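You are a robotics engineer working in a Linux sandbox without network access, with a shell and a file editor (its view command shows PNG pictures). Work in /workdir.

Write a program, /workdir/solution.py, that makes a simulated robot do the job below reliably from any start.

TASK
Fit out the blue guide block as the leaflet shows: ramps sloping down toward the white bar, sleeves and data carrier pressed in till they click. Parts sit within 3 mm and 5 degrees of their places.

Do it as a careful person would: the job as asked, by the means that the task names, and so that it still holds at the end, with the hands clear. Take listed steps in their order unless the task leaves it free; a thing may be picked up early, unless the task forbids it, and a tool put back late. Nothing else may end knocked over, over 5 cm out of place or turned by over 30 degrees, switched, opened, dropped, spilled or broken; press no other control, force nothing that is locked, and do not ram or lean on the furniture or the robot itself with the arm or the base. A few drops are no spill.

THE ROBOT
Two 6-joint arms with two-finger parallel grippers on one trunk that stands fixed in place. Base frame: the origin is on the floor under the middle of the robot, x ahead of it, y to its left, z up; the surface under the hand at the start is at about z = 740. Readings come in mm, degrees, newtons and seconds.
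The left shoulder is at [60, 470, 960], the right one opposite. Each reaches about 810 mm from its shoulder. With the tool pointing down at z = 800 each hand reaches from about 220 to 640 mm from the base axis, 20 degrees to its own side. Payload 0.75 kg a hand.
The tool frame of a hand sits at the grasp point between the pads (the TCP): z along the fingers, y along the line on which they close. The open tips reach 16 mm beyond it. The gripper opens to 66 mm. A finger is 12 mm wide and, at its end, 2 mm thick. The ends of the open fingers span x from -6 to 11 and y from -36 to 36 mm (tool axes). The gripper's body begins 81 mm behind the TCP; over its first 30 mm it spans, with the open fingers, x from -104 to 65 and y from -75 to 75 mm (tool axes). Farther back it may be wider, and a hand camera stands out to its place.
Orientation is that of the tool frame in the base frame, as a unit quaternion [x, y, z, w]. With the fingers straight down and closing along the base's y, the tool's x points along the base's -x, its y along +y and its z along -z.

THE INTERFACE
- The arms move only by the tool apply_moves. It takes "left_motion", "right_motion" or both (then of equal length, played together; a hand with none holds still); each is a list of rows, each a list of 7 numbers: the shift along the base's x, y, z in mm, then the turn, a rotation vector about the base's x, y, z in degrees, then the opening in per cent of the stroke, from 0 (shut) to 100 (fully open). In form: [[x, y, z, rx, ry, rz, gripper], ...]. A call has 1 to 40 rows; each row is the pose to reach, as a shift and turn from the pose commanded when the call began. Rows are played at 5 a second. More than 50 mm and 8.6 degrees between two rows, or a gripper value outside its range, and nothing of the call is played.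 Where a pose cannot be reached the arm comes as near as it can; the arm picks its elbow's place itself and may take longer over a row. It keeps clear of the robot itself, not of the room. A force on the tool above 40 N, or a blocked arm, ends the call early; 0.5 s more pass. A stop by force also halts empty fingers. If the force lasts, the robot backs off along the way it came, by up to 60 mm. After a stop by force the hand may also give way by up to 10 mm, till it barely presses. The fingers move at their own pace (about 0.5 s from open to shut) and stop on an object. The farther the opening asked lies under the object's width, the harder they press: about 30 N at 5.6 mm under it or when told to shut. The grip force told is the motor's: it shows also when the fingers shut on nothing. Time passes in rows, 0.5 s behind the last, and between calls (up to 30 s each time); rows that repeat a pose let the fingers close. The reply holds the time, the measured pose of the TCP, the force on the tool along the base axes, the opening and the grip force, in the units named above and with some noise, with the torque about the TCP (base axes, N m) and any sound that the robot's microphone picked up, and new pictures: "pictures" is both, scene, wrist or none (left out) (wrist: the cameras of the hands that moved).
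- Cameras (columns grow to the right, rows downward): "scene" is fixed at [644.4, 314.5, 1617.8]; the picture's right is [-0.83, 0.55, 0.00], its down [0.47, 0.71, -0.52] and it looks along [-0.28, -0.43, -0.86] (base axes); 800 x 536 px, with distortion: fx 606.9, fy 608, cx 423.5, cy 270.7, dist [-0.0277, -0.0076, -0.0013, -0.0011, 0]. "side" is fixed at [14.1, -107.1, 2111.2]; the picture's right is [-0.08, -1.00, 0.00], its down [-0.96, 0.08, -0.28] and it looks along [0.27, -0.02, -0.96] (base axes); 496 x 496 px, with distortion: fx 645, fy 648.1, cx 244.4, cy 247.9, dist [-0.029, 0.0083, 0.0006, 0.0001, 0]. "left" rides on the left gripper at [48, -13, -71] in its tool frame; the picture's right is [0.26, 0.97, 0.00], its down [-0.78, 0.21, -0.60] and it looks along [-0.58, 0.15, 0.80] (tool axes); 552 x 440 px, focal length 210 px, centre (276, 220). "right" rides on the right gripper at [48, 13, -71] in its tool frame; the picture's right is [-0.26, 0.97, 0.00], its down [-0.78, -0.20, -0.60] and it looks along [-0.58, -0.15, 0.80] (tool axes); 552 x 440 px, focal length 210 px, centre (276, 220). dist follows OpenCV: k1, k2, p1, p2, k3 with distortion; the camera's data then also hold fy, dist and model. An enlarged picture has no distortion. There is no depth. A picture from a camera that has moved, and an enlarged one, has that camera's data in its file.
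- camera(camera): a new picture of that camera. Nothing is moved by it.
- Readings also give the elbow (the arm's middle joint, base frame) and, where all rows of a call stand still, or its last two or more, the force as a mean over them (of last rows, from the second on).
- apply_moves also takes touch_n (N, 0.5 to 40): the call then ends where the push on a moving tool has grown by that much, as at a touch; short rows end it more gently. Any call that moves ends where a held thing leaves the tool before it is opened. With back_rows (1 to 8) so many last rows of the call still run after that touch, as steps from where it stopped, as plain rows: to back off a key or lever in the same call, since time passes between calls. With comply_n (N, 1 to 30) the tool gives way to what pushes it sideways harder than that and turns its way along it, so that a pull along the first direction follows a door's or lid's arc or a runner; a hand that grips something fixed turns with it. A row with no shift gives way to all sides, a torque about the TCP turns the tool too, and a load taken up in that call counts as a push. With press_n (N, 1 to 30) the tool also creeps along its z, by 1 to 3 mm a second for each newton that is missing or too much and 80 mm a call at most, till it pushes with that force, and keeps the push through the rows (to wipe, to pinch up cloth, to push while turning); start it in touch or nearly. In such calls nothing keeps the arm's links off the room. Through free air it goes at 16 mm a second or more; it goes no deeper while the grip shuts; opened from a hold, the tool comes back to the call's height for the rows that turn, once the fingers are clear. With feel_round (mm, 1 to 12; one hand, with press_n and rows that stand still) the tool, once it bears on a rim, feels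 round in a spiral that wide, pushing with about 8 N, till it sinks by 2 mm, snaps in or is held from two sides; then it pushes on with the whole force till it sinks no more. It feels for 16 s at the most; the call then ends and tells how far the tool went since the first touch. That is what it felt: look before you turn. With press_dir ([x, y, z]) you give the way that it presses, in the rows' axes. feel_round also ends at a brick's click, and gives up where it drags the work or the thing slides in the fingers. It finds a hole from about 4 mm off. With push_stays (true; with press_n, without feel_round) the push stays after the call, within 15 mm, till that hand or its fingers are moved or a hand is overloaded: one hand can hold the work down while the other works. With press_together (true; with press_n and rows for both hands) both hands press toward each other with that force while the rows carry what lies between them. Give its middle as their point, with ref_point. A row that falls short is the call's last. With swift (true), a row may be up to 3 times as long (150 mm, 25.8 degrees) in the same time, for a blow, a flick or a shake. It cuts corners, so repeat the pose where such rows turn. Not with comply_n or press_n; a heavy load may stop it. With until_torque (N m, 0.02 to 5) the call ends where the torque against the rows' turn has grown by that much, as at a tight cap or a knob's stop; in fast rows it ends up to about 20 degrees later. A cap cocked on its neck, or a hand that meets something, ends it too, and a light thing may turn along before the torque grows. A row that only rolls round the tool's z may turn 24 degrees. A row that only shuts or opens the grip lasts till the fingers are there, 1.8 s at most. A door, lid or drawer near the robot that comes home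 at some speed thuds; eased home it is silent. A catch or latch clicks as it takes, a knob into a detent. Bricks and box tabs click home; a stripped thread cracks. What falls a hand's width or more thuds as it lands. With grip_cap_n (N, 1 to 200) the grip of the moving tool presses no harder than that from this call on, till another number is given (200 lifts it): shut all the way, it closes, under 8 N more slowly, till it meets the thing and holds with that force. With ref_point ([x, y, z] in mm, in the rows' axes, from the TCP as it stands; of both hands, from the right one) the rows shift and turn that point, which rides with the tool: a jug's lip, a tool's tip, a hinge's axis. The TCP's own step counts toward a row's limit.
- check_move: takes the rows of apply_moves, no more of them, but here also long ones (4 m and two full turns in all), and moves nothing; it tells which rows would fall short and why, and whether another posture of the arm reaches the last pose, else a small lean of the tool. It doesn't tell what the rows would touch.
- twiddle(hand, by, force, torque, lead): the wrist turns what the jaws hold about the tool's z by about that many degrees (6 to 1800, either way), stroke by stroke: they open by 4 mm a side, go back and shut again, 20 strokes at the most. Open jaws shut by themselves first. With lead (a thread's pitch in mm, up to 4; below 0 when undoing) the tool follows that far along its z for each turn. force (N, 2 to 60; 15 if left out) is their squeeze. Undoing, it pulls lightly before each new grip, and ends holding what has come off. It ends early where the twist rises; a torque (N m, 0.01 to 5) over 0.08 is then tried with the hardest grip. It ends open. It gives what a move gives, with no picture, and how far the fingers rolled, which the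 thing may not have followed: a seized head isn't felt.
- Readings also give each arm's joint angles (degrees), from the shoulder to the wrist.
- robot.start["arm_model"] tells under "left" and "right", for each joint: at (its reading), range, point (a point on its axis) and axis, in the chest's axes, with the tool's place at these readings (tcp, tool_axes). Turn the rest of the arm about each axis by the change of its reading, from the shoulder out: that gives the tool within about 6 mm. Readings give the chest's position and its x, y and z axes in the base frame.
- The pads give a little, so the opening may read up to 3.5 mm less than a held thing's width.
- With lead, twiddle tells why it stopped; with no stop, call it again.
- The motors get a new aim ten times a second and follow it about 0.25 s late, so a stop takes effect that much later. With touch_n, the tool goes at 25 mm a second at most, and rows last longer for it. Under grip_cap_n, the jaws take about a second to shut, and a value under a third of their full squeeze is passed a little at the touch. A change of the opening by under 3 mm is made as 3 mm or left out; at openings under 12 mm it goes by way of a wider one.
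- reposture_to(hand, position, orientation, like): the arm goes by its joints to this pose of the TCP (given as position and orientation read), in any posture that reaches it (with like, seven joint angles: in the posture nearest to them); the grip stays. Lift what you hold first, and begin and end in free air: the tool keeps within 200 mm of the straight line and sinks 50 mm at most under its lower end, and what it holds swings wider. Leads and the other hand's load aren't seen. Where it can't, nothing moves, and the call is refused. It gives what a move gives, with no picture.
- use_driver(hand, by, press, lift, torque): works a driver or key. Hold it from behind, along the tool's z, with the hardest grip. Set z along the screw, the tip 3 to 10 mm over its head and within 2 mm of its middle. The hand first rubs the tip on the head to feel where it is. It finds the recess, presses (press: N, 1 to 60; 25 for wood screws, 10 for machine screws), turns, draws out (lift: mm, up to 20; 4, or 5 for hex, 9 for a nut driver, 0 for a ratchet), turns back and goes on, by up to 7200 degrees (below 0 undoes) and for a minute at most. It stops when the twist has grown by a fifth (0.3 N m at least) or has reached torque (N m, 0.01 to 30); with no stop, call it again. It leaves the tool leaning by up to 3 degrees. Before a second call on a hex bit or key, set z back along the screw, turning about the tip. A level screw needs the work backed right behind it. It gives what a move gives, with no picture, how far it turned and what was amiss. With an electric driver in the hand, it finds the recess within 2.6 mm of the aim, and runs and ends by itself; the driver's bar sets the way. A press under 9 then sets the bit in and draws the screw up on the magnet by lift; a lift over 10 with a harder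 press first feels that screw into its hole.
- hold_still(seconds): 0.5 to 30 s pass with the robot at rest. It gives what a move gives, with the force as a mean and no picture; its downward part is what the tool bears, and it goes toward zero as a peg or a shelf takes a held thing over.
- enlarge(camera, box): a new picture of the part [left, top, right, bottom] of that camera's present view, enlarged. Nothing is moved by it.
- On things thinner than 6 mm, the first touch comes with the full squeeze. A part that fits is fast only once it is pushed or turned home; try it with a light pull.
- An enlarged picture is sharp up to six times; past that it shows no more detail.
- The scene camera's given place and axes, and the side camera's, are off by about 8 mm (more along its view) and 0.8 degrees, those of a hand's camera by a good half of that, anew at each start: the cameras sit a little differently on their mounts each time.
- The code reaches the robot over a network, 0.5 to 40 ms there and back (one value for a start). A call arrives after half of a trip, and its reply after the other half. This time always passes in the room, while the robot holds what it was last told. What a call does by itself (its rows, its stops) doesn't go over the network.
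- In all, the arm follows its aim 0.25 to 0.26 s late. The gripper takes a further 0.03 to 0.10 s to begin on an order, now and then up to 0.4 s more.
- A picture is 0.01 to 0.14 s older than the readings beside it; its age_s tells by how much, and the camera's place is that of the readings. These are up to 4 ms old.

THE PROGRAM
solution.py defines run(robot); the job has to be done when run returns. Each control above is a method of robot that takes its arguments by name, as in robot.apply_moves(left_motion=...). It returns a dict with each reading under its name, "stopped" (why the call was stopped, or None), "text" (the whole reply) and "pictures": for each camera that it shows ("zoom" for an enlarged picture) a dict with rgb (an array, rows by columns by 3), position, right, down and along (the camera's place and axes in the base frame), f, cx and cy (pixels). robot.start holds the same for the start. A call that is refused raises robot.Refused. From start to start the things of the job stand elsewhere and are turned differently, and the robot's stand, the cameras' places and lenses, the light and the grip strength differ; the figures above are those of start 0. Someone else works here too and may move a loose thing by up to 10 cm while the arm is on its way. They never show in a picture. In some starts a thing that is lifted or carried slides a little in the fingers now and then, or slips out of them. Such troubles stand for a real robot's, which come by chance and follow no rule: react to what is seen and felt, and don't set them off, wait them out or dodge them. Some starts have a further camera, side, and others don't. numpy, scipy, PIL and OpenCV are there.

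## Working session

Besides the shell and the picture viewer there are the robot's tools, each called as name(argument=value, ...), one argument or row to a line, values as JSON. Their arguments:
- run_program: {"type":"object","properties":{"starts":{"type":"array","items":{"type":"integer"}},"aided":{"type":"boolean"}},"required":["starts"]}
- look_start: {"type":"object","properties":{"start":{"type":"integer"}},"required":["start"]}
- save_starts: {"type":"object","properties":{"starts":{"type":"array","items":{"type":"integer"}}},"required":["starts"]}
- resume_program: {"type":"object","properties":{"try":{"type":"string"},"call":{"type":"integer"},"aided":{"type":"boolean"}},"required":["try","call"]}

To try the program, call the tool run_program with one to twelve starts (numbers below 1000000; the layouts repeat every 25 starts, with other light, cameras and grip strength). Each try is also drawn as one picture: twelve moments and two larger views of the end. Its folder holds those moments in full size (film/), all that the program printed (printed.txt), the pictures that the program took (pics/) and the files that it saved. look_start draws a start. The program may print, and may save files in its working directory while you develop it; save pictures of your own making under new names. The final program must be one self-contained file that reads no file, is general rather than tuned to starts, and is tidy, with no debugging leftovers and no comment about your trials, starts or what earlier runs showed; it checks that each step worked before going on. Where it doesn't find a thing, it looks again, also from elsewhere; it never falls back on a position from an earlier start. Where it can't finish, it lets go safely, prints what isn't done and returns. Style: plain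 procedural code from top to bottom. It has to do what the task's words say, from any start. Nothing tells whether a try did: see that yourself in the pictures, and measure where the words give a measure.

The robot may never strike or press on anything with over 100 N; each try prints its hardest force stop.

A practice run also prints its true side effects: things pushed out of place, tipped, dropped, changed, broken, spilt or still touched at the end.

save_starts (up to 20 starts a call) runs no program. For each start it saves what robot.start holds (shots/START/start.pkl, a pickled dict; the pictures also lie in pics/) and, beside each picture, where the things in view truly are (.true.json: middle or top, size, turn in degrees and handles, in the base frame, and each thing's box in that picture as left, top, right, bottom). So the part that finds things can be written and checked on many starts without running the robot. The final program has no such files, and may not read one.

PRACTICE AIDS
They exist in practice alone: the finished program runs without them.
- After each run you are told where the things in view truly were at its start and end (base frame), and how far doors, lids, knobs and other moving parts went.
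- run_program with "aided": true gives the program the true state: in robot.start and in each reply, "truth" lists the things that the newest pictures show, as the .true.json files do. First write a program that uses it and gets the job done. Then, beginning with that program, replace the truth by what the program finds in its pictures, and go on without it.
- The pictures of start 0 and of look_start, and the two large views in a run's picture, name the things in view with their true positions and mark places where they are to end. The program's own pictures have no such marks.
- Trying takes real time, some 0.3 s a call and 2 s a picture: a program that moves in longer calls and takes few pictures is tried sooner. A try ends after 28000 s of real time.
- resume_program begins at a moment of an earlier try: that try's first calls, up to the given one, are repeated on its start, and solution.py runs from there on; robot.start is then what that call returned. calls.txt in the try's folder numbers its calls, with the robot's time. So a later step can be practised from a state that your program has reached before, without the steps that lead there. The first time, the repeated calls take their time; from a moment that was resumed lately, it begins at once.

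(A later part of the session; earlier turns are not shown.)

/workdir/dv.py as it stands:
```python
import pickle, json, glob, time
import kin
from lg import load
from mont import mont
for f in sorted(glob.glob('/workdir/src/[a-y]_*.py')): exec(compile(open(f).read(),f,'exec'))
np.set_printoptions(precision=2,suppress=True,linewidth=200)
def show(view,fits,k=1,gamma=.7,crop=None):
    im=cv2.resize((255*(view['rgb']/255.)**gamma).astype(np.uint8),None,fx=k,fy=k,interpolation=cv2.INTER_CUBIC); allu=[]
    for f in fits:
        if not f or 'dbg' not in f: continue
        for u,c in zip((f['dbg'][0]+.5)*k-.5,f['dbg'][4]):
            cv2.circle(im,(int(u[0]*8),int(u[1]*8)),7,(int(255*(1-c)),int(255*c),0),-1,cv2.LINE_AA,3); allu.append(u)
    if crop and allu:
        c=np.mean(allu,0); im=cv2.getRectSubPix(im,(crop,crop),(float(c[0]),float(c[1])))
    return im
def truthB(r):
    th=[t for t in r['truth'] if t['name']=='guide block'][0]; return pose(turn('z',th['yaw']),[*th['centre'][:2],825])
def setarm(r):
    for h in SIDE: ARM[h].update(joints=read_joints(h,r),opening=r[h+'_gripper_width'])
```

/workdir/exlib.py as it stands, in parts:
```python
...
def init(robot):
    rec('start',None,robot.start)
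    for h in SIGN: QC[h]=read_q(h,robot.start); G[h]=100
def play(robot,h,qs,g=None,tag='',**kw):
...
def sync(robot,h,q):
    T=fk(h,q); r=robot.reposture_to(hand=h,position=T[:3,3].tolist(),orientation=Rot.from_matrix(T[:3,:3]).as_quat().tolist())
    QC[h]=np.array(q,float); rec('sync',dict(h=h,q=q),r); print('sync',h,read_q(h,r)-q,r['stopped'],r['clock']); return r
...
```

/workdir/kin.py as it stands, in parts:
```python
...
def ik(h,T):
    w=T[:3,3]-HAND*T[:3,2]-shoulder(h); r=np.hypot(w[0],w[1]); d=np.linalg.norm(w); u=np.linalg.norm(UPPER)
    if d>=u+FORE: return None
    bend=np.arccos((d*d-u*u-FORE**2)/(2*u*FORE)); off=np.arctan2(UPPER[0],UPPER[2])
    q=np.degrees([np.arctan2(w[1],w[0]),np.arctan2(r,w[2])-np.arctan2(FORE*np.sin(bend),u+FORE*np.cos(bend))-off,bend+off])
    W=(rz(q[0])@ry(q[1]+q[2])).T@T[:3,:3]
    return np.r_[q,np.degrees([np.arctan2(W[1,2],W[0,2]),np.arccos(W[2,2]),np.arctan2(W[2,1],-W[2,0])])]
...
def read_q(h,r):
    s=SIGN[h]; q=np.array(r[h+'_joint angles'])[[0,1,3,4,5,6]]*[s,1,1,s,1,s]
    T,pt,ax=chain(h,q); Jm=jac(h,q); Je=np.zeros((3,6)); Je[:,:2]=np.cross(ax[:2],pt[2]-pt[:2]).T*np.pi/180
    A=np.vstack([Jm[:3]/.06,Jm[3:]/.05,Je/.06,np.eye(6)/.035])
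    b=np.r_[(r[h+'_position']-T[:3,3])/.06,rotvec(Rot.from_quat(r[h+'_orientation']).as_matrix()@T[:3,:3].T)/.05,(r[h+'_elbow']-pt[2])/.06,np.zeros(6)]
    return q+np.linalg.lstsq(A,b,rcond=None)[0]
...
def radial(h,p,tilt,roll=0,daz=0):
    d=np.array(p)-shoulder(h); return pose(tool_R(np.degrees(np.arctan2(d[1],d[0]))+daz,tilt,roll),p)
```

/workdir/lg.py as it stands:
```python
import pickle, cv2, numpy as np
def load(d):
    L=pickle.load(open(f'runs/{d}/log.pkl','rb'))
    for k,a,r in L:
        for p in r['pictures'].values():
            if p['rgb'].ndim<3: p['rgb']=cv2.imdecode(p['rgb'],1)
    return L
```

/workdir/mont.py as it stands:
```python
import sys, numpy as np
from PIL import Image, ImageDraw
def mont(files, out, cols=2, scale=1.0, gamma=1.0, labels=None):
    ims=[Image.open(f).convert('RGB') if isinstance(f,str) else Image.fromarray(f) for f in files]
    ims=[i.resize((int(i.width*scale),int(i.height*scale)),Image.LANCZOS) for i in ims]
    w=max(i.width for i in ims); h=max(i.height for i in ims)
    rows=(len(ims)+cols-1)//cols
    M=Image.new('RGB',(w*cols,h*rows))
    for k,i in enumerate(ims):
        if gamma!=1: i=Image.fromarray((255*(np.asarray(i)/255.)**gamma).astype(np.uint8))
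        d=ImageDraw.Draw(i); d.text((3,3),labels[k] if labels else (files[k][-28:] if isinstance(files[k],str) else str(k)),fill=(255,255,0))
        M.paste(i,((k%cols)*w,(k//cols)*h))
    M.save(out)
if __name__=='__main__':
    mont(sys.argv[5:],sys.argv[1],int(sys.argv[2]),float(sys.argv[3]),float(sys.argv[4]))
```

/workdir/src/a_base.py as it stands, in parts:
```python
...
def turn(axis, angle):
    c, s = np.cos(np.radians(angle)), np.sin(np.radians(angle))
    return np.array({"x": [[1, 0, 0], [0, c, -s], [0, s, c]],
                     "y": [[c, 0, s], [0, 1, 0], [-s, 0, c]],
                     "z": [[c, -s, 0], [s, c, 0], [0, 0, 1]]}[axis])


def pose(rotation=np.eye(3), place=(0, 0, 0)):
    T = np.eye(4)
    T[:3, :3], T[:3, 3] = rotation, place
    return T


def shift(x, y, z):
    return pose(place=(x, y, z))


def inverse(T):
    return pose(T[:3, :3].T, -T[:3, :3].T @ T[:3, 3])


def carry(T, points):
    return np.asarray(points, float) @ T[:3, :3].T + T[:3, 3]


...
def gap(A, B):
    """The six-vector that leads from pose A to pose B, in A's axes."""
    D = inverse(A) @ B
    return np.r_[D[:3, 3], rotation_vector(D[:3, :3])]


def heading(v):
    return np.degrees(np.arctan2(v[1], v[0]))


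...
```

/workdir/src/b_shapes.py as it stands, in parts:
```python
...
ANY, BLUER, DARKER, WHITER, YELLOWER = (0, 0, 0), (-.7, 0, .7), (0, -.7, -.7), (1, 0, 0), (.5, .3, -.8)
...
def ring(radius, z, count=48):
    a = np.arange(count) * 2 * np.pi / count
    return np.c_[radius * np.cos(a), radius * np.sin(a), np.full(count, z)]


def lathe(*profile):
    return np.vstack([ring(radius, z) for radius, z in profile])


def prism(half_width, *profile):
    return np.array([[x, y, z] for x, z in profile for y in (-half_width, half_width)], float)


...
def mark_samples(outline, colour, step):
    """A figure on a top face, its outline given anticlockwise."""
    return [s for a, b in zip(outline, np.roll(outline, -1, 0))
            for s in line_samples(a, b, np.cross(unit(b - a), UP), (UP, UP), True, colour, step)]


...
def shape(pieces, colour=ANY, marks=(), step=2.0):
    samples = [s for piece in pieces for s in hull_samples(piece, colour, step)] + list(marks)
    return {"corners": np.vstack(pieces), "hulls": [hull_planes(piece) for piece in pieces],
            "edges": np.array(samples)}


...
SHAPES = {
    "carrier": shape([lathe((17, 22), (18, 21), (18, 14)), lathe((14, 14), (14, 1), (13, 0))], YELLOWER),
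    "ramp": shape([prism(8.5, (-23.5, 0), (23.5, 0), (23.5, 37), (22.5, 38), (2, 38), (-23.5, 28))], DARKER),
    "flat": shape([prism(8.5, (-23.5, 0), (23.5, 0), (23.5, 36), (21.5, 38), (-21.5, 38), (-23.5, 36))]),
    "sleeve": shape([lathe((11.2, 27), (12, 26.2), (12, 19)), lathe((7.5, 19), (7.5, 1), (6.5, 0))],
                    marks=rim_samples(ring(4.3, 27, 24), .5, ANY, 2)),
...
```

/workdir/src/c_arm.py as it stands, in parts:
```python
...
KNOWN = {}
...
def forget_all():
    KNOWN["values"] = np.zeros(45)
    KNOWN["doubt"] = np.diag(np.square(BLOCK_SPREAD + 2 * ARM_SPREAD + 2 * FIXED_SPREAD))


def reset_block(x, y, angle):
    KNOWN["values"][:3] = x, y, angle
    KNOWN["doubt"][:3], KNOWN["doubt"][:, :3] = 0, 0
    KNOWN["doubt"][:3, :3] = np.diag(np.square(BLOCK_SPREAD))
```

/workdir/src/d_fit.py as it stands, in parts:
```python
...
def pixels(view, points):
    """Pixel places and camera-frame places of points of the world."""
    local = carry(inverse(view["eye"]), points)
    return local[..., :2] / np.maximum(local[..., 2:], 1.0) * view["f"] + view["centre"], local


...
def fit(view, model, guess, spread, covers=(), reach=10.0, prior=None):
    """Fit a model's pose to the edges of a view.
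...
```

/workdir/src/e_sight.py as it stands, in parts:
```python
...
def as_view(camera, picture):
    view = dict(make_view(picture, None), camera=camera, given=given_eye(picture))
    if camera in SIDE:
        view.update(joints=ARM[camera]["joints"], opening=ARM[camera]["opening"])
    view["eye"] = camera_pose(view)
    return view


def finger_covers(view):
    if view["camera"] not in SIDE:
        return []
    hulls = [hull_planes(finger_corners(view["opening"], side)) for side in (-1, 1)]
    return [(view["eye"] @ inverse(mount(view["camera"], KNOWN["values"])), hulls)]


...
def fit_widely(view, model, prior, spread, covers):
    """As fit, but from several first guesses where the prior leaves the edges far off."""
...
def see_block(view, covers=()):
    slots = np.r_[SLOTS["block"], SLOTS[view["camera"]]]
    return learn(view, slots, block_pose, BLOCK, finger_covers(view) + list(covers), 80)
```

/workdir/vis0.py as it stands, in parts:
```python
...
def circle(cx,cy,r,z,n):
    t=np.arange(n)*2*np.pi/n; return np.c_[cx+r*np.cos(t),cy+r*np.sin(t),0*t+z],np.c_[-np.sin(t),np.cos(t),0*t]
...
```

run_program(
  starts=[2],
  aided=true,
)

```text
start 2: the program ran to its end; ended at 146 s after 129 calls; force stops 0; side effects: none; picture: runs/009_start2/film.png
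truly, at the start (base frame, mm): guide block middle [478.0, -102.0, 782.0], turned -89.0 degrees; ramp shoe middle [579.0, 141.0, 759.0], turned -9.0 degrees; ramp shoe middle [401.0, 217.0, 759.0], turned -57.0 degrees; flat shoe middle [564.0, 272.0, 759.0], turned -42.0 degrees; flat shoe middle [502.0, 333.0, 759.0], turned 156.0 degrees; bolt sleeve middle [659.0, -336.0, 753.0], turned 65.0 degrees; bolt sleeve middle [587.0, -370.0, 753.0], turned 177.0 degrees; bolt sleeve middle [366.0, -336.0, 753.0], turned -148.0 degrees; bolt sleeve middle [566.0, -468.0, 753.0], turned 99.0 degrees; data carrier middle [303.0, -322.0, 751.0], turned -18.0 degrees
truly, at the end (base frame, mm): guide block middle [481.0, -99.0, 782.0], turned -89.0 degrees; ramp shoe middle [579.0, 141.0, 759.0], turned -9.0 degrees; ramp shoe middle [401.0, 217.0, 759.0], turned -57.0 degrees; flat shoe middle [564.0, 272.0, 759.0], turned -42.0 degrees; flat shoe middle [502.0, 333.0, 759.0], turned 156.0 degrees; bolt sleeve middle [659.0, -336.0, 753.0], turned 65.0 degrees; bolt sleeve middle [587.0, -370.0, 753.0], turned 177.0 degrees; bolt sleeve middle [415.0, -260.0, 821.0], turned -126.0 degrees; bolt sleeve middle [566.0, -468.0, 753.0], turned 99.0 degrees; data carrier middle [481.0, -99.0, 824.0], turned -8.0 degrees; blue hose plug middle [285.0, 655.0, 747.0], turned 90.0 degrees; green hose plug middle [330.0, 655.0, 747.0], turned 90.0 degrees; red hose plug middle [375.0, 655.0, 747.0], turned 90.0 degrees; yellow hose plug middle [420.0, 655.0, 747.0], turned 90.0 degrees
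2.  -18.8  -1.9] 34.6
  down -12 [-0.79 -0.6  -9.51 -0.22  0.17 -2.43] [-5.  -3.2  5.5] 34.6
  down -15 [ -0.54  -0.37 -10.06  -0.15   0.1   -2.46] [-0.3  1.  11.9] 34.6
down [ 0.32  0.4  -0.43  1.24  0.22 -0.  ] 0.83 34.6
  rel [ -0.2    0.01 -10.49   1.1    0.29  -2.47]
TRUE [479.0, -102.0, 825.0] [813.0, 837.0] 2 -9.0
TRUE [478.0, -102.0, 825.0] [814.0, 836.0] 0 -9.0
  press 5 [-0.04 -0.08  3.51] [12.5  9.3 12. ] 84.0
  press 10 [ 0.26 -0.05  3.29] [ 8.1  5.9 15.5] 85.7
  press 15 [0.7  0.47 3.33] [ 3.6  1.1 17.4] 87.5
   # 69 apply_moves None ['heard: snap']
  press 20 [3.12 2.58 2.44] [ 5.4  3.4 23.3] 89.2
  press 25 [3.38 2.77 2.18] [ 2.2  0.3 28.4] 91.0
  press 30 [4.9  4.22 2.21] [-1.2 -2.6 34.5] 92.7
TRUE [481.0, -99.0, 824.0] [813.0, 835.0] 0 -8.0
part [ 1.22 -1.07  0.21 -0.06 -0.09  0.26] 0.76
 err [3.24 2.74 0.33]
 err [4.35 2.52 0.89]
grip 22.4 33.2 [4.13 2.27 0.66] [1.  1.  5.3]
closed [ 0.09 -0.55 -0.45  0.38  0.54 -0.34] 0.82 22.4
lifted [ 0.06 -0.    0.17  0.01 -0.19  0.24] 0.82 22.4
hover [ 0.08 -0.04 -0.24 -0.27  0.14 -0.18] 0.92 22.4
  rel [ 1.96 -0.47 28.67 -0.43  0.07  3.55] 129 0.53
hover [ 0.19 -0.02 -2.76  0.09  0.09  0.26] 0.89 22.4
  rel [ 2.09  0.16  6.97 -0.03  0.01  5.06] 113 0.56
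hover [ 0.07  0.1  -1.12  0.02 -0.06  0.28] 0.91 22.4
  rel [-3.26  1.35  4.47  0.15  0.44  7.17] 124 0.56
  down 0 [ 0.14 -0.12 -0.33  0.05  0.18  8.92] [-1.7 -1.4  3.1] 22.4
  down -3 [-2.2  -0.12 -1.13  0.24 -0.01  9.22] [-14.2  -8.4   0.6] 22.4
  down -6 [-2.31 -0.47 -3.74  0.17  0.39 11.22] [4.9 2.7 4.6] 22.4
  down -9 [-2.17 -0.05 -5.76  0.11  0.44 12.8 ] [ 6.5  3.8 12.6] 22.4
  down -12 [-2.22  0.01 -5.99  0.08  0.5  13.66] [ 3.5  2.9 16.1] 22.4
  down -15 [-2.45  0.03 -6.33  0.1   0.61 13.95] [ 0.1 -0.2 18.2] 22.4
  down -18 [-2.93  0.19 -7.43  0.13  0.89 14.07] [-0.5  1.1 18.6] 22.4
  down -21 [-3.72 -0.11 -9.05  0.16  0.98 15.13] [-3.8 -0.8 20.1] 22.1
down [ 1.88 -0.36  1.98 -0.65 -1.1  -0.02] 0.84 22.1
  rel [-1.78  0.04 -7.1  -0.34 -0.19 15.12]
TRUE [416.0, -260.0, 831.0] [816.0, 846.0] 6 -123.0
TRUE [416.0, -260.0, 831.0] [816.0, 846.0] 6 -123.0
  press 5 [1.14 1.26 6.39] [ 2.3  1.4 10.3] 131.7
  press 10 [1.33 1.35 6.28] [ 4.2  0.5 16.7] 133.4
  press 15 [1.44 1.4  6.11] [ 3.8  0.1 20.5] 135.2
   # 121 apply_moves None ['heard: snap']
  press 20 [0.84 1.33 5.08] [-1.1 -2.  22.5] 136.9
  press 25 [1.05 1.39 4.85] [-3.5 -2.6 29.4] 138.7
  press 30 [1.25 1.41 4.76] [-5.5 -3.9 35.7] 140.5
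TRUE [415.0, -260.0, 821.0] [807.0, 834.0] 0 -126.0
```

```bash
cd /workdir; cat runs/009_start2/printed.txt | cut -c1-260; ls runs/009_start2
```

```text
cal left (519, np.float64(0.83))
cal left (412, np.float64(0.95))
cal left (490, np.float64(0.87))
cal left (334, np.float64(0.92))
cal left (500, np.float64(0.89))
cal left (410, np.float64(0.9))
cal right (475, np.float64(0.79))
cal right (547, np.float64(0.95))
cal right (420, np.float64(0.88))
cal right (272, np.float64(0.93))
skip
cal right (412, np.float64(0.83))
part [-1.85  0.32 -0.27  0.1  -0.04  0.26] 0.85
 err [1.39 1.3  0.55]
 err [1.15 1.73 0.04]
grip 34.6 32.6 [ 0.59  1.98 -0.27] [0.8 0.4 6.1]
closed [-2.05  0.52  0.36 -0.68 -0.49 -0.19] 0.6 34.6
lifted [ 0.1   0.02  0.16 -0.14 -1.44 -0.29] 0.68 34.6
hover [-0.17 -0.16  0.25 -0.18 -0.3  -0.07] 0.72 34.6
  rel [-2.19 -0.64 20.77 -0.48  0.17 -0.64] 262 0.92
hover [-0.07 -0.03 -0.29 -0.19  0.03  0.05] 0.65 34.6
  rel [ 0.43 -1.44  6.19 -0.6   0.11 -0.74] 213 0.92
hover [ 0.52  0.34 -0.81  0.89  0.07 -0.19] 0.7 34.6
  rel [-0.55 -0.86 -2.81  0.71  0.47 -0.94] 191 0.93
  down 0 [ 0.25 -0.7   0.67  0.24 -0.03 -1.43] [-18.6 -15.5  -2.2] 34.6
  down -3 [ 0.57 -0.2   0.67  0.32 -0.08 -1.75] [-12.2 -10.8   0.5] 34.6
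  down -6 [-0.51 -0.44 -5.97  0.32  0.09 -2.03] [3.8 3.  5.9] 34.6
  down -9 [-0.7  -0.42 -7.98 -0.26  0.14 -2.36] [-22.  -18.8  -1.9] 34.6
  down -12 [-0.79 -0.6  -9.51 -0.22  0.17 -2.43] [-5.  -3.2  5.5] 34.6
  down -15 [ -0.54  -0.37 -10.06  -0.15   0.1   -2.46] [-0.3  1.  11.9] 34.6
down [ 0.32  0.4  -0.43  1.24  0.22 -0.  ] 0.83 34.6
  rel [ -0.2    0.01 -10.49   1.1    0.29  -2.47]
TRUE [479.0, -102.0, 825.0] [813.0, 837.0] 2 -9.0
TRUE [478.0, -102.0, 825.0] [814.0, 836.0] 0 -9.0
  press 5 [-0.04 -0.08  3.51] [12.5  9.3 12. ] 84.0
  press 10 [ 0.26 -0.05  3.29] [ 8.1  5.9 15.5] 85.7
  press 15 [0.7  0.47 3.33] [ 3.6  1.1 17.4] 87.5
   # 69 apply_moves None ['heard: snap']
  press 20 [3.12 2.58 2.44] [ 5.4  3.4 23.3] 89.2
  press 25 [3.38 2.77 2.18] [ 2.2  0.3 28.4] 91.0
  press 30 [4.9  4.22 2.21] [-1.2 -2.6 34.5] 92.7
TRUE [481.0, -99.0, 824.0] [813.0, 835.0] 0 -8.0
part [ 1.22 -1.07  0.21 -0.06 -0.09  0.26] 0.76
 err [3.24 2.74 0.33]
 err [4.35 2.52 0.89]
grip 22.4 33.2 [4.13 2.27 0.66] [1.  1.  5.3]
closed [ 0.09 -0.55 -0.45  0.38  0.54 -0.34] 0.82 22.4
lifted [ 0.06 -0.    0.17  0.01 -0.19  0.24] 0.82 22.4
hover [ 0.08 -0.04 -0.24 -0.27  0.14 -0.18] 0.92 22.4
  rel [ 1.96 -0.47 28.67 -0.43  0.07  3.55] 129 0.53
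hover [ 0.19 -0.02 -2.76  0.09  0.09  0.26] 0.89 22.4
  rel [ 2.09  0.16  6.97 -0.03  0.01  5.06] 113 0.56
hover [ 0.07  0.1  -1.12  0.02 -0.06  0.28] 0.91 22.4
  rel [-3.26  1.35  4.47  0.15  0.44  7.17] 124 0.56
  down 0 [ 0.14 -0.12 -0.33  0.05  0.18  8.92] [-1.7 -1.4  3.1] 22.4
  down -3 [-2.2  -0.12 -1.13  0.24 -0.01  9.22] [-14.2  -8.4   0.6] 22.4
  down -6 [-2.31 -0.47 -3.74  0.17  0.39 11.22] [4.9 2.7 4.6] 22.4
  down -9 [-2.17 -0.05 -5.76  0.11  0.44 12.8 ] [ 6.5  3.8 12.6] 22.4
  down -12 [-2.22  0.01 -5.99  0.08  0.5  13.66] [ 3.5  2.9 16.1] 22.4
  down -15 [-2.45  0.03 -6.33  0.1   0.61 13.95] [ 0.1 -0.2 18.2] 22.4
  down -18 [-2.93  0.19 -7.43  0.13  0.89 14.07] [-0.5  1.1 18.6] 22.4
  down -21 [-3.72 -0.11 -9.05  0.16  0.98 15.13] [-3.8 -0.8 20.1] 22.1
down [ 1.88 -0.36  1.98 -0.65 -1.1  -0.02] 0.84 22.1
  rel [-1.78  0.04 -7.1  -0.34 -0.19 15.12]
TRUE [416.0, -260.0, 831.0] [816.0, 846.0] 6 -123.0
TRUE [416.0, -260.0, 831.0] [816.0, 846.0] 6 -123.0
  press 5 [1.14 1.26 6.39] [ 2.3  1.4 10.3] 131.7
  press 10 [1.33 1.35 6.28] [ 4.2  0.5 16.7] 133.4
  press 15 [1.44 1.4  6.11] [ 3.8  0.1 20.5] 135.2
   # 121 apply_moves None ['heard: snap']
  press 20 [0.84 1.33 5.08] [-1.1 -2.  22.5] 136.9
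  press 25 [1.05 1.39 4.85] [-3.5 -2.6 29.4] 138.7
  press 30 [1.25 1.41 4.76] [-5.5 -3.9 35.7] 140.5
TRUE [415.0, -260.0, 821.0] [807.0, 834.0] 0 -126.0
calls.txt
dbg_032_pre.png
dbg_037_closed.png
dbg_040_lifted.png
dbg_044_block.png
dbg_044_hover.png
dbg_047_block.png
dbg_047_hover.png
dbg_050_block.png
dbg_050_hover.png
dbg_058_down.png
dbg_074_after.png
dbg_082_pre.png
dbg_087_closed.png
dbg_090_lifted.png
dbg_094_block.png
dbg_094_hover.png
dbg_097_block.png
dbg_097_hover.png
dbg_100_block.png
dbg_100_hover.png
dbg_110_down.png
dbg_126_after.png
film
film.png
log.pkl
pics
printed.txt
solution.py
```

```bash
cd /workdir; cat kin.py exlib.py - > solution.py <<'E'
def main(robot):
    init(robot); h='right'
    sync(robot,'left',ik('left',radial('left',[300,400,1020],0)))
    T=radial(h,[420,-200,920],15,20); q0=ik(h,T); sync(robot,h,q0)
    for j,step in((5,.2),(4,.15),(3,.15),(0,.08),(2,.15),(1,.25)):
        out=[]
        for k in list(range(1,13))+list(range(11,-1,-1)):
            q=q0.copy(); q[j]+=k*step; r=play(robot,h,[q],tag=f'ramp{j}'); out.append(read_q(h,r)-q0)
        o=np.array(out).T
        print('joint',j,step)
        for i in range(6):
            if i==j or np.ptp(o[i])>.15: print(' ',i,' '.join(f'{x:.2f}' for x in o[i]))
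E
```

```text
(no output)
```

run_program(
  starts=[2],
)

```text
start 2: the program ran to its end; ended at 112 s after 146 calls; force stops 0; side effects: none; picture: runs/010_start2/film.png
truly, at the start (base frame, mm): guide block middle [478.0, -102.0, 782.0], turned -89.0 degrees; ramp shoe middle [579.0, 141.0, 759.0], turned -9.0 degrees; ramp shoe middle [401.0, 217.0, 759.0], turned -57.0 degrees; flat shoe middle [564.0, 272.0, 759.0], turned -42.0 degrees; flat shoe middle [502.0, 333.0, 759.0], turned 156.0 degrees; bolt sleeve middle [659.0, -336.0, 753.0], turned 65.0 degrees; bolt sleeve middle [587.0, -370.0, 753.0], turned 177.0 degrees; bolt sleeve middle [366.0, -336.0, 753.0], turned -148.0 degrees; bolt sleeve middle [566.0, -468.0, 753.0], turned 99.0 degrees; data carrier middle [303.0, -322.0, 751.0], turned -18.0 degrees
truly, at the end (base frame, mm): guide block middle [478.0, -102.0, 782.0], turned -89.0 degrees; ramp shoe middle [579.0, 141.0, 759.0], turned -9.0 degrees; ramp shoe middle [401.0, 217.0, 759.0], turned -57.0 degrees; flat shoe middle [564.0, 272.0, 759.0], turned -42.0 degrees; flat shoe middle [502.0, 333.0, 759.0], turned 156.0 degrees; bolt sleeve middle [659.0, -336.0, 753.0], turned 65.0 degrees; bolt sleeve middle [587.0, -370.0, 753.0], turned 177.0 degrees; bolt sleeve middle [366.0, -336.0, 753.0], turned -148.0 degrees; bolt sleeve middle [566.0, -468.0, 753.0], turned 99.0 degrees; data carrier middle [303.0, -322.0, 751.0], turned -18.0 degrees; blue hose plug middle [285.0, 655.0, 747.0], turned 90.0 degrees; green hose plug middle [330.0, 655.0, 747.0], turned 90.0 degrees; red hose plug middle [375.0, 655.0, 747.0], turned 90.0 degrees; yellow hose plug middle [420.0, 655.0, 747.0], turned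 90.0 degrees; leaflet middle [779.0, -59.0, 873.0], turned -84.0 degrees
.08 0.39 0.39 -0.17 0.11 0.09 0.21 0.26 0.21 -0.00 -0.01 -0.08 0.12 0.11 -0.14 0.24 0.24 0.23 0.11 0.09 0.09
  4 0.48 0.47 0.48 0.48 0.58 0.53 1.02 1.11 1.09 1.22 1.23 1.99 2.05 2.04 1.39 1.40 1.38 1.35 0.77 0.76 0.77 0.26 0.16 0.14
  5 0.33 0.22 0.22 0.22 -0.57 -0.57 -0.19 -0.18 -0.21 -0.27 -0.28 -0.23 -0.16 -0.09 0.01 0.02 0.02 0.10 0.03 0.03 0.03 -0.00 -0.00 -0.00
joint 3 0.15
  3 0.09 0.30 0.31 0.51 0.68 0.79 0.81 0.95 0.95 1.75 1.82 1.82 1.81 1.59 1.58 1.58 1.34 1.09 1.04 0.80 0.81 0.58 0.40 0.34
  5 -0.00 -0.01 -0.00 -0.00 -0.03 -0.02 -0.02 0.01 0.01 -0.30 -0.31 -0.31 -0.31 -0.31 -0.32 -0.32 -0.28 -0.32 -0.30 -0.30 -0.30 -0.30 -0.31 -0.29
joint 0 0.08
  0 -0.06 0.00 0.00 0.20 0.33 0.34 0.45 0.52 0.61 0.63 0.69 0.73 0.73 0.73 0.73 0.72 0.71 0.67 0.58 0.52 0.39 0.30 0.07 0.00
  3 0.33 0.21 0.21 0.07 0.10 0.11 0.05 -0.05 -0.02 -0.08 0.25 0.27 0.27 0.04 0.04 0.03 0.03 0.02 0.09 0.07 0.16 0.21 0.28 0.34
  4 0.19 0.29 0.29 0.27 0.26 0.25 0.25 0.24 0.25 0.25 0.21 0.22 0.20 0.22 0.20 0.21 0.20 0.22 0.27 0.29 0.25 0.26 0.37 0.37
  5 -0.29 -0.15 -0.15 0.04 -0.00 -0.00 -0.03 0.01 0.10 0.19 -0.20 -0.22 -0.22 -0.12 -0.12 -0.12 -0.12 -0.09 -0.10 -0.08 -0.09 -0.10 -0.28 -0.38
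joint 2 0.15
  2 0.17 0.32 0.44 0.66 0.66 0.83 1.10 1.44 1.49 1.48 1.87 2.00 2.02 2.03 2.01 1.90 1.54 1.39 1.37 1.33 1.10 1.03 1.02 0.90
  3 0.34 0.32 0.32 -0.06 -0.08 -0.08 -0.05 0.11 0.11 -0.16 0.00 0.05 0.05 0.04 0.04 0.02 0.03 0.04 0.05 0.05 0.04 0.07 0.06 0.05
  4 0.37 0.20 0.03 -0.11 0.13 0.18 0.11 -0.14 -0.17 0.12 -0.05 -0.22 -0.22 -0.07 -0.04 0.25 0.48 0.08 0.07 0.19 0.37 0.14 0.12 0.06
  5 -0.38 -0.38 -0.38 -0.31 0.03 0.11 0.10 0.11 0.11 0.19 0.20 0.13 0.13 0.10 0.10 0.10 0.10 0.12 0.12 0.12 0.12 0.12 0.12 0.13
joint 1 0.25
  0 0.01 0.02 0.00 0.01 -0.02 -0.02 -0.02 -0.01 -0.03 -0.03 -0.02 0.00 -0.01 -0.01 -0.01 -0.01 0.03 0.04 0.04 0.03 0.02 0.00 0.14 0.10
  1 0.77 0.77 0.84 1.11 1.12 1.54 1.61 2.19 2.39 2.61 2.90 3.17 3.24 3.25 3.25 3.25 3.24 3.23 3.21 3.20 3.17 2.95 2.72 2.49
  2 0.82 0.82 0.75 0.57 0.63 0.56 0.67 0.58 0.48 0.49 0.53 0.44 0.55 0.51 0.50 0.44 0.43 0.43 0.41 0.40 0.34 0.44 0.33 0.36
  3 0.07 0.05 0.15 0.08 0.10 0.13 0.15 0.14 0.16 0.13 0.20 -0.05 0.06 -0.03 -0.04 -0.03 -0.02 -0.03 -0.05 -0.04 0.07 0.08 -0.33 -0.16
  4 0.06 -0.21 0.08 0.12 -0.20 -0.01 -0.10 0.29 0.28 -0.03 -0.14 -0.09 0.12 0.12 0.11 -0.17 -0.16 -0.05 0.24 0.16 0.13 0.03 0.29 0.38
  5 0.12 0.09 0.14 0.12 0.15 0.10 0.10 0.11 0.10 0.11 0.10 0.11 0.13 0.11 0.11 0.10 0.22 0.19 0.19 0.19 0.21 0.19 0.45 0.44
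```

```bash
cd /workdir; cat runs/010_start2/printed.txt | head -14
```

```text
sync left [-0.29  1.41 -0.35  0.08  0.34 -0.42] None 2.0
sync right [ 0.18  0.06 -0.07  0.15  0.19  0.35] None 3.7
joint 5 0.2
  0 0.15 0.15 0.15 0.15 0.07 0.06 0.05 0.01 0.01 0.01 0.01 0.01 0.00 -0.00 0.04 0.04 0.04 0.03 0.05 0.02 0.02 0.01 0.01 0.03
  1 0.09 0.13 0.14 0.15 0.15 0.14 0.15 0.25 0.26 0.26 0.27 0.28 0.27 0.28 0.35 0.36 0.35 0.35 0.35 0.36 0.36 0.36 0.37 0.37
  2 0.01 0.11 0.13 0.15 0.15 0.22 0.24 0.18 0.21 0.22 0.23 0.23 0.23 0.26 0.19 0.20 0.24 0.25 0.25 0.24 0.25 0.25 0.26 0.26
  3 0.14 0.13 0.13 0.13 0.09 0.10 0.11 0.17 0.18 0.16 0.18 0.18 0.18 0.18 0.20 0.02 0.01 0.00 -0.20 0.06 0.06 -0.12 -0.15 -0.20
  4 0.00 0.05 0.05 0.03 0.01 -0.08 -0.07 -0.03 -0.02 -0.03 -0.05 -0.06 -0.05 -0.05 0.03 0.02 0.01 0.01 -0.02 0.07 0.06 0.06 0.06 0.13
  5 0.28 0.28 0.50 0.50 0.52 0.72 0.93 1.08 1.28 1.56 1.87 1.87 1.88 1.88 1.93 1.61 1.61 1.64 1.54 0.89 0.89 0.71 0.71 0.73
joint 4 0.15
  0 0.01 0.01 0.01 0.00 -0.13 -0.13 -0.00 -0.04 -0.03 -0.06 -0.08 -0.09 -0.06 -0.04 0.04 0.04 0.03 0.04 0.02 0.02 0.01 -0.02 -0.03 -0.03
  2 0.23 0.22 0.23 0.24 0.21 0.25 0.34 0.27 0.28 0.28 0.30 0.30 0.33 0.33 0.28 0.29 0.29 0.28 0.34 0.35 0.36 0.34 0.37 0.39
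  3 0.08 0.07 0.09 0.08 0.39 0.39 -0.17 0.11 0.09 0.21 0.26 0.21 -0.00 -0.01 -0.08 0.12 0.11 -0.14 0.24 0.24 0.23 0.11 0.09 0.09
  4 0.48 0.47 0.48 0.48 0.58 0.53 1.02 1.11 1.09 1.22 1.23 1.99 2.05 2.04 1.39 1.40 1.38 1.35 0.77 0.76 0.77 0.26 0.16 0.14
```

```bash
cd /workdir; R=runs/009_start2; python3 mont.py my/a.png 4 0.85 1 $R/dbg_032_pre.png $R/dbg_037_closed.png $R/dbg_047_hover.png $R/dbg_047_block.png $R/dbg_082_pre.png $R/dbg_090_lifted.png $R/dbg_094_hover.png $R/dbg_097_hover.png $R/dbg_097_block.png $R/dbg_110_down.png $R/dbg_074_after.png $R/dbg_126_after.png; python3 - <<'E'
import pickle
L=pickle.load(open('/workdir/runs/009_start2/log.pkl','rb')); print([k for k in L[69][2] if not k.startswith(('left','right'))], L[69][2].get('heard'))
E
```

```text
['stopped', 'text', 'clock', 'chest position', 'chest axes', 'heard', 'truth', 'pictures', 'known'] snap
```

View /workdir/my/a.png

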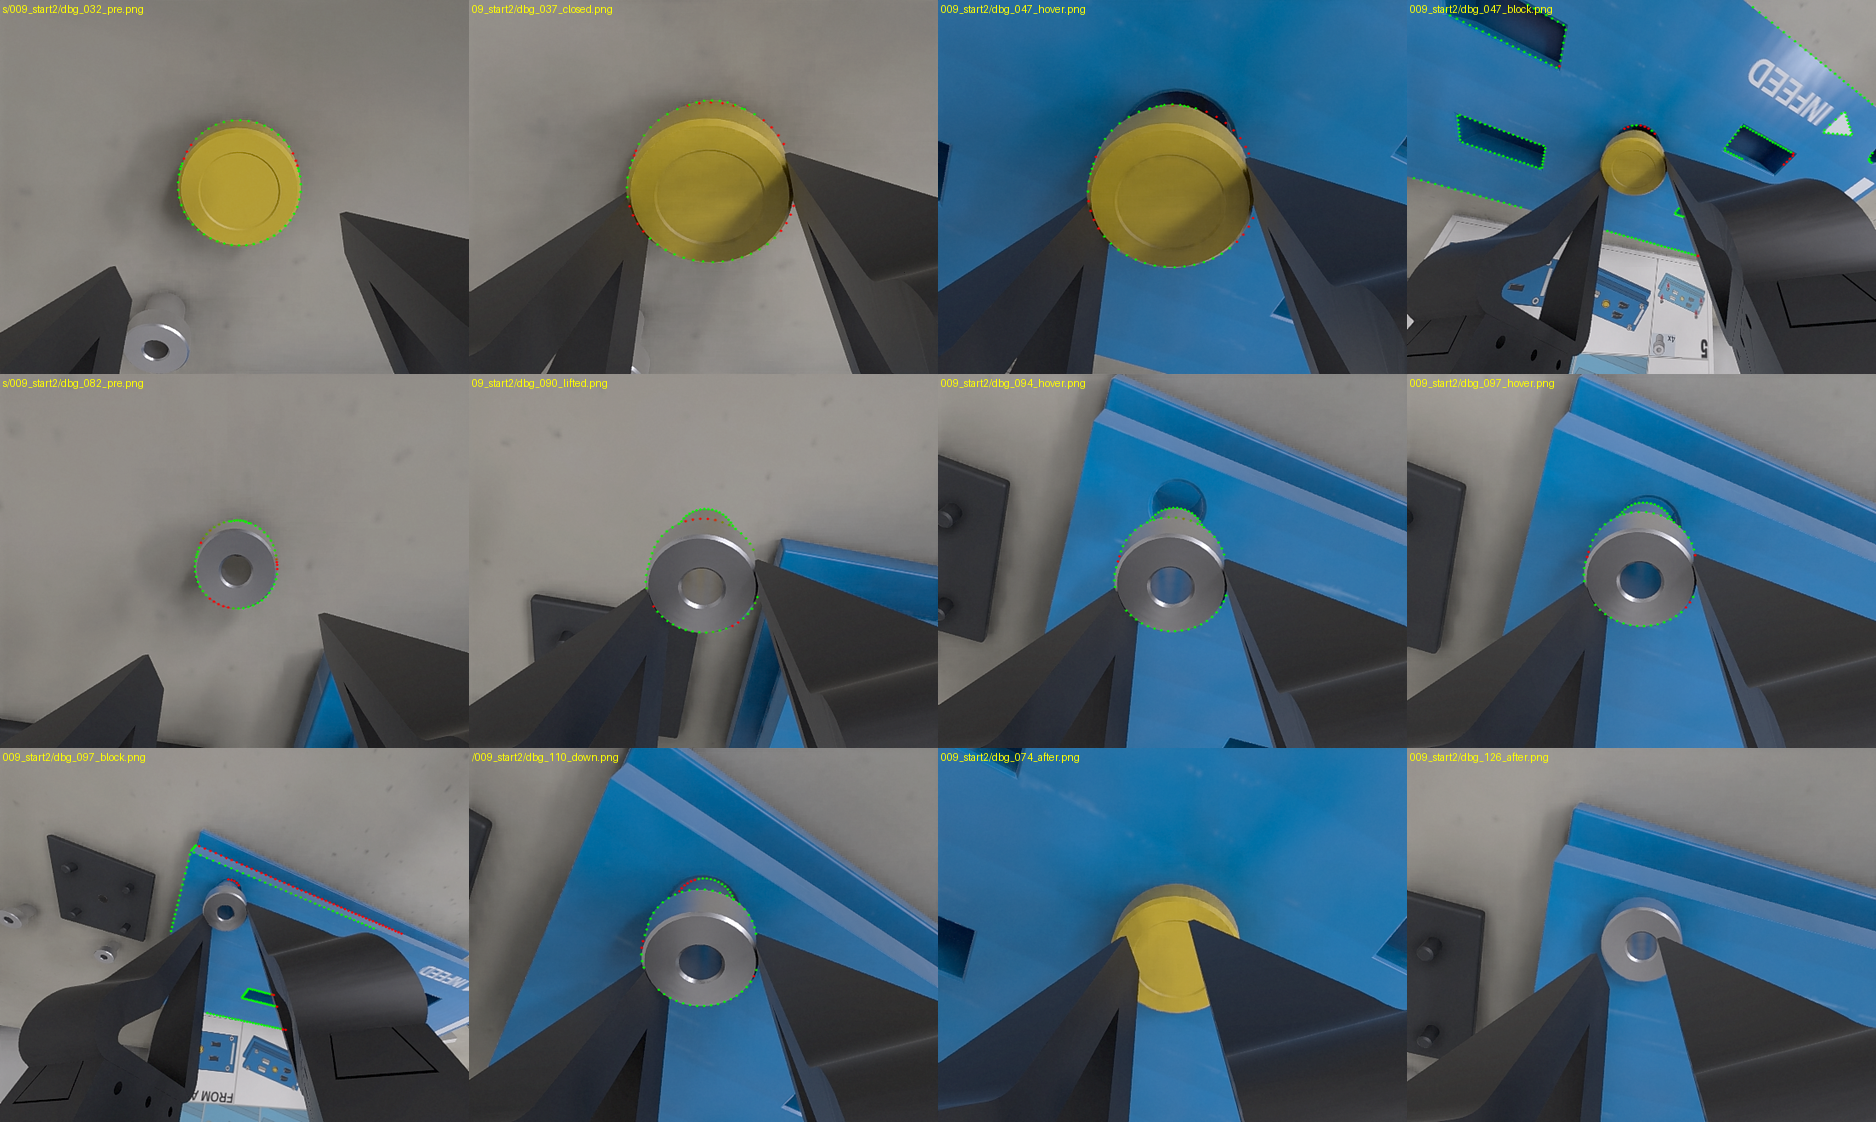

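```bash
cd /workdir; cat >> dv.py <<'E'
def views(run,which=None):
    """call index -> (view, reply of last move); sets KNOWN as it was"""
    L=load(run); out={}; cam=None
    for i,(k,kw,r) in enumerate(L):
        if 'left_position' in r: last=r
        if r['pictures'] and r.get('known') and (which is None or i in which):
            KNOWN.update(r['known']); setarm(last)
            for c,p in r['pictures'].items(): out[i]=as_view(kw['camera'] if c=='zoom' else c,p); out[i]['known']=r['known']
    return L,out
def magnify(v,X,half,k,gamma=.7):
    c=np.round(pixels(v,X)[0]).astype(int)-half; im=cv2.warpAffine(v['rgb'],np.array([[k,0,(-c[0]+.5)*k-.5],[0,k,(-c[1]+.5)*k-.5]],float),(2*half*k,2*half*k),flags=cv2.INTER_CUBIC)
    im=(255*(im/255.)**gamma).astype(np.uint8)
    def dots(P,col=(255,0,0)):
        for u in (pixels(v,P)[0]-c+.5)*k-.5: cv2.circle(im,(int(u[0]*8),int(u[1]*8)),9,col,-1,cv2.LINE_AA,3)
    return im,dots
E
python3 - <<'E'
s=open('/workdir/src/b_shapes.py').read()
a=s.index('    "carrier": shape')
s=s[:a]+'''    "carrier": shape([lathe((16.5, 22), (18, 20.5), (18, 12)), lathe((14.5, 12), (14.5, 1), (13.5, 0))], YELLOWER),
    "ramp": shape([prism(8.5, (-23.5, 0), (23.5, 0), (23.5, 37), (22.5, 38), (2, 38), (-23.5, 28))], DARKER),
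    "flat": shape([prism(8.5, (-23.5, 0), (23.5, 0), (23.5, 36), (21.5, 38), (-21.5, 38), (-23.5, 36))]),
    "sleeve": shape([lathe((11, 27), (12, 26), (12, 18)), lathe((7.5, 18), (7.5, 1), (6.5, 0))],
                    marks=mark_samples(ring(4.8, 27, 24), ANY, 2)),
}

'''
open('/workdir/src/b_shapes.py','w').write(s)
E
cat > t18.py <<'E'
from dv import *
L,V=views('009_start2',[32,37,47,82,87,94]); ims=[]
for pre,idx,kind,xy in((32,(37,47),'carrier',(303,-322)),(82,(87,94),'sleeve',(366,-336))):
    M=SHAPES[kind]; v=V[pre]; KNOWN.update(v['known']); P=shift(*xy,740)
    P=fit_widely(v,M,P,[4,4,.3,.2,.2,.1],finger_covers(v))['pose']; print(P[:3,3])
    H=inverse(V[idx[0]]['eye'])@P
    for i in (pre,)+idx:
        v=V[i]; G=P if i==pre else v['eye']@H; f=fit_widely(v,M,G,[1,1,.7,.7,.7,.1],finger_covers(v)); print(i,gap(G,f['pose']),f['share'])
        if i!=pre: H=inverse(v['eye'])@f['pose']
        im,dots=magnify(v,carry(f['pose'],[0,0,17]),100,3)
        for r,z in ([(16.5,22),(18,20.5),(18,12),(14.5,1),(13.5,0),(11,22)] if kind=='carrier' else [(11,27),(12,26),(12,18),(7.5,1),(6.5,0),(4.8,27),(4.2,26.4)]): dots(carry(f['pose'],ring(r,z,36)))
        ims.append(im)
mont(ims,'my/a.png',3)
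E
python3 t18.py
```

```text
[ 301.58 -321.28  739.75]
32 [ 0.06  0.11 -0.17  0.31 -0.02  0.  ] 0.9070074676294889
37 [-1.58  1.25  0.11 -0.06  0.41  0.  ] 0.712914897442147
47 [-0.23 -0.05  0.22 -0.08  0.28  0.  ] 0.7714597311371846
[ 363.85 -335.95  740.13]
82 [-0.11  0.11  0.11  0.33  0.21  0.  ] 0.6622487053793101
87 [-0.69  0.4  -0.43 -0.1   0.49 -0.  ] 0.7537652349713688
94 [-0.14 -0.02 -0.12  0.24  0.19  0.  ] 0.8377001733982855
```

View /workdir/my/a.png

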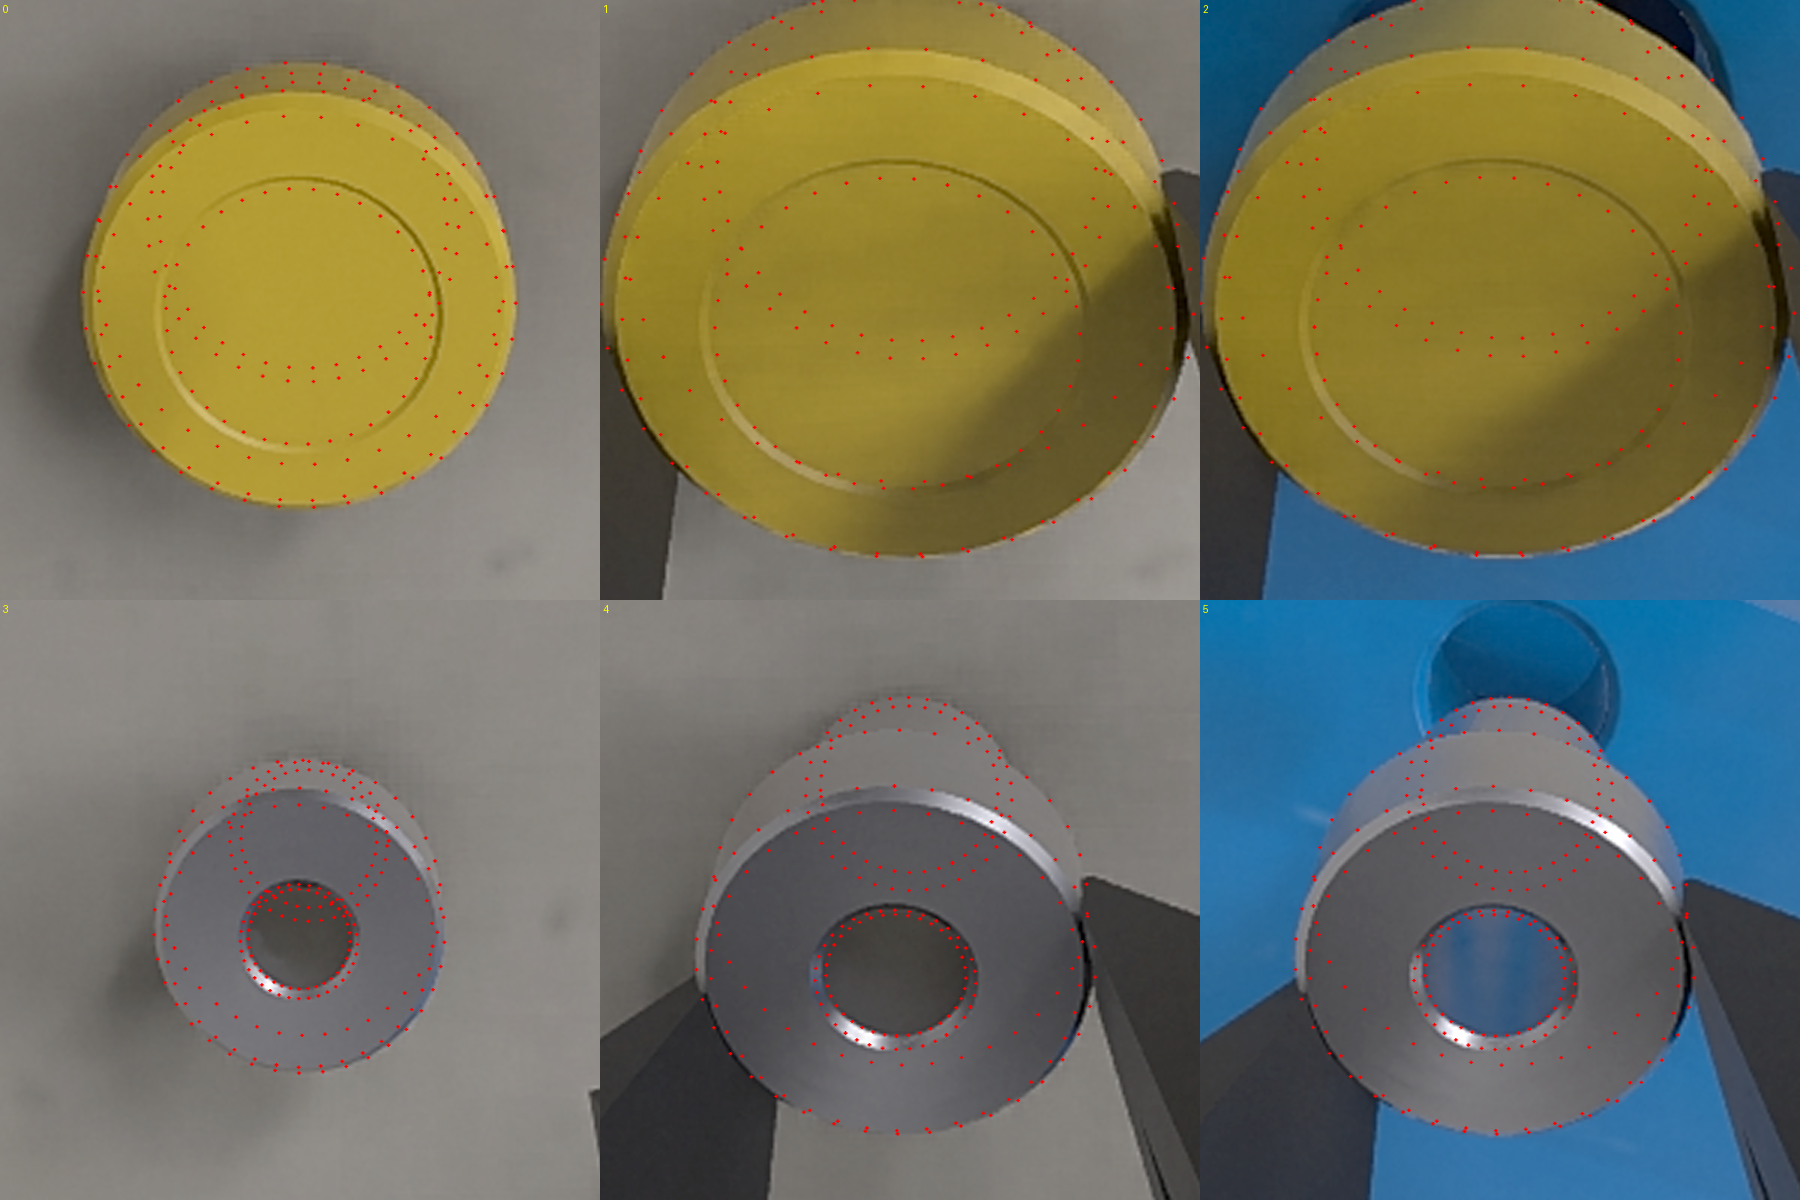

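```bash
cd /workdir; cat > t19.py <<'E'
from dv import *
L=load('006_start5'); B=truthB(L[0][2]); forget_all(); reset_block(B[0,3],B[1,3],heading(B[:,0])); KNOWN['doubt'][:3,:3]*=.01; ims=[]
SHAPES['ramp']=shape([prism(8.5, (-23.5, 0), (23.5, 0), (23.5, 37), (22.5, 38), (2, 38), (-23.5, 28))], DARKER)
exec(open('my/try.py').read())
for i,(k,a,r) in enumerate(L):
    if k=='move' and a['h']=='left' and a['tag']=='hole':
        setarm(r); f=see_block(as_view('left',r['pictures']['left'])); print(f and f['count'])
    if k=='zoom' and L[i-1][1]['tag'] in('ramp shoe','flat shoe'):
        name=L[i-1][1]['tag']; t=max([t for t in L[0][2]['truth'] if t['name']==name],key=lambda t:t['centre'][1]); M=SHAPES[name[:4]]
        setarm(L[i-1][2]); v=as_view('left',r['pictures']['zoom']); P=pose(turn('z',t['yaw']),[*t['centre'][:2],740])
        f=fit_widely(v,M,P,[4,4,2,.5,.5,2],finger_covers(v)); f=fit(v,M,f['pose'],[4,4,2,.5,.5,2],finger_covers(v),3); print(name,gap(P,f['pose']),f['share'].round(2))
        im,dots=magnify(v,carry(f['pose'],[0,0,22]),200,1); dots(carry(f['pose'],f['dbg'][2])); ims.append(im)
mont(ims,'my/a.png',4,1.15)
E
echo > my/try.py; python3 t19.py
```

```text
316
306
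477
337
487
ramp shoe [-2.27  1.3   1.32 -0.19 -0.81  0.3 ] 0.7
ramp shoe [-1.99  2.62  1.32 -0.2  -0.73 -0.14] 0.83
ramp shoe [-1.33  2.8  -0.13  0.17 -0.21 -1.43] 0.61
ramp shoe [-1.41  2.15 -2.72  1.28  0.2  -0.43] 0.76
ramp shoe [-2.07  2.26  1.23 -0.44 -1.1   0.23] 0.85
ramp shoe [-0.88  2.3   1.06 -0.7  -1.11  0.34] 0.81
flat shoe [-0.39 -2.22  2.32  0.2   0.01  0.  ] 0.97
flat shoe [-1.08 -2.3   2.15  0.24 -0.13 -0.16] 0.98
flat shoe [-3.55 -1.66  3.81  0.09  0.08 -0.08] 0.88
flat shoe [-1.66 -0.97  1.93 -0.27 -0.07  0.  ] 0.86
flat shoe [-1.28 -2.17  1.73  0.62 -0.22 -0.14] 0.93
flat shoe [-1.46 -1.88  1.76  1.   -0.42 -0.28] 0.93
```

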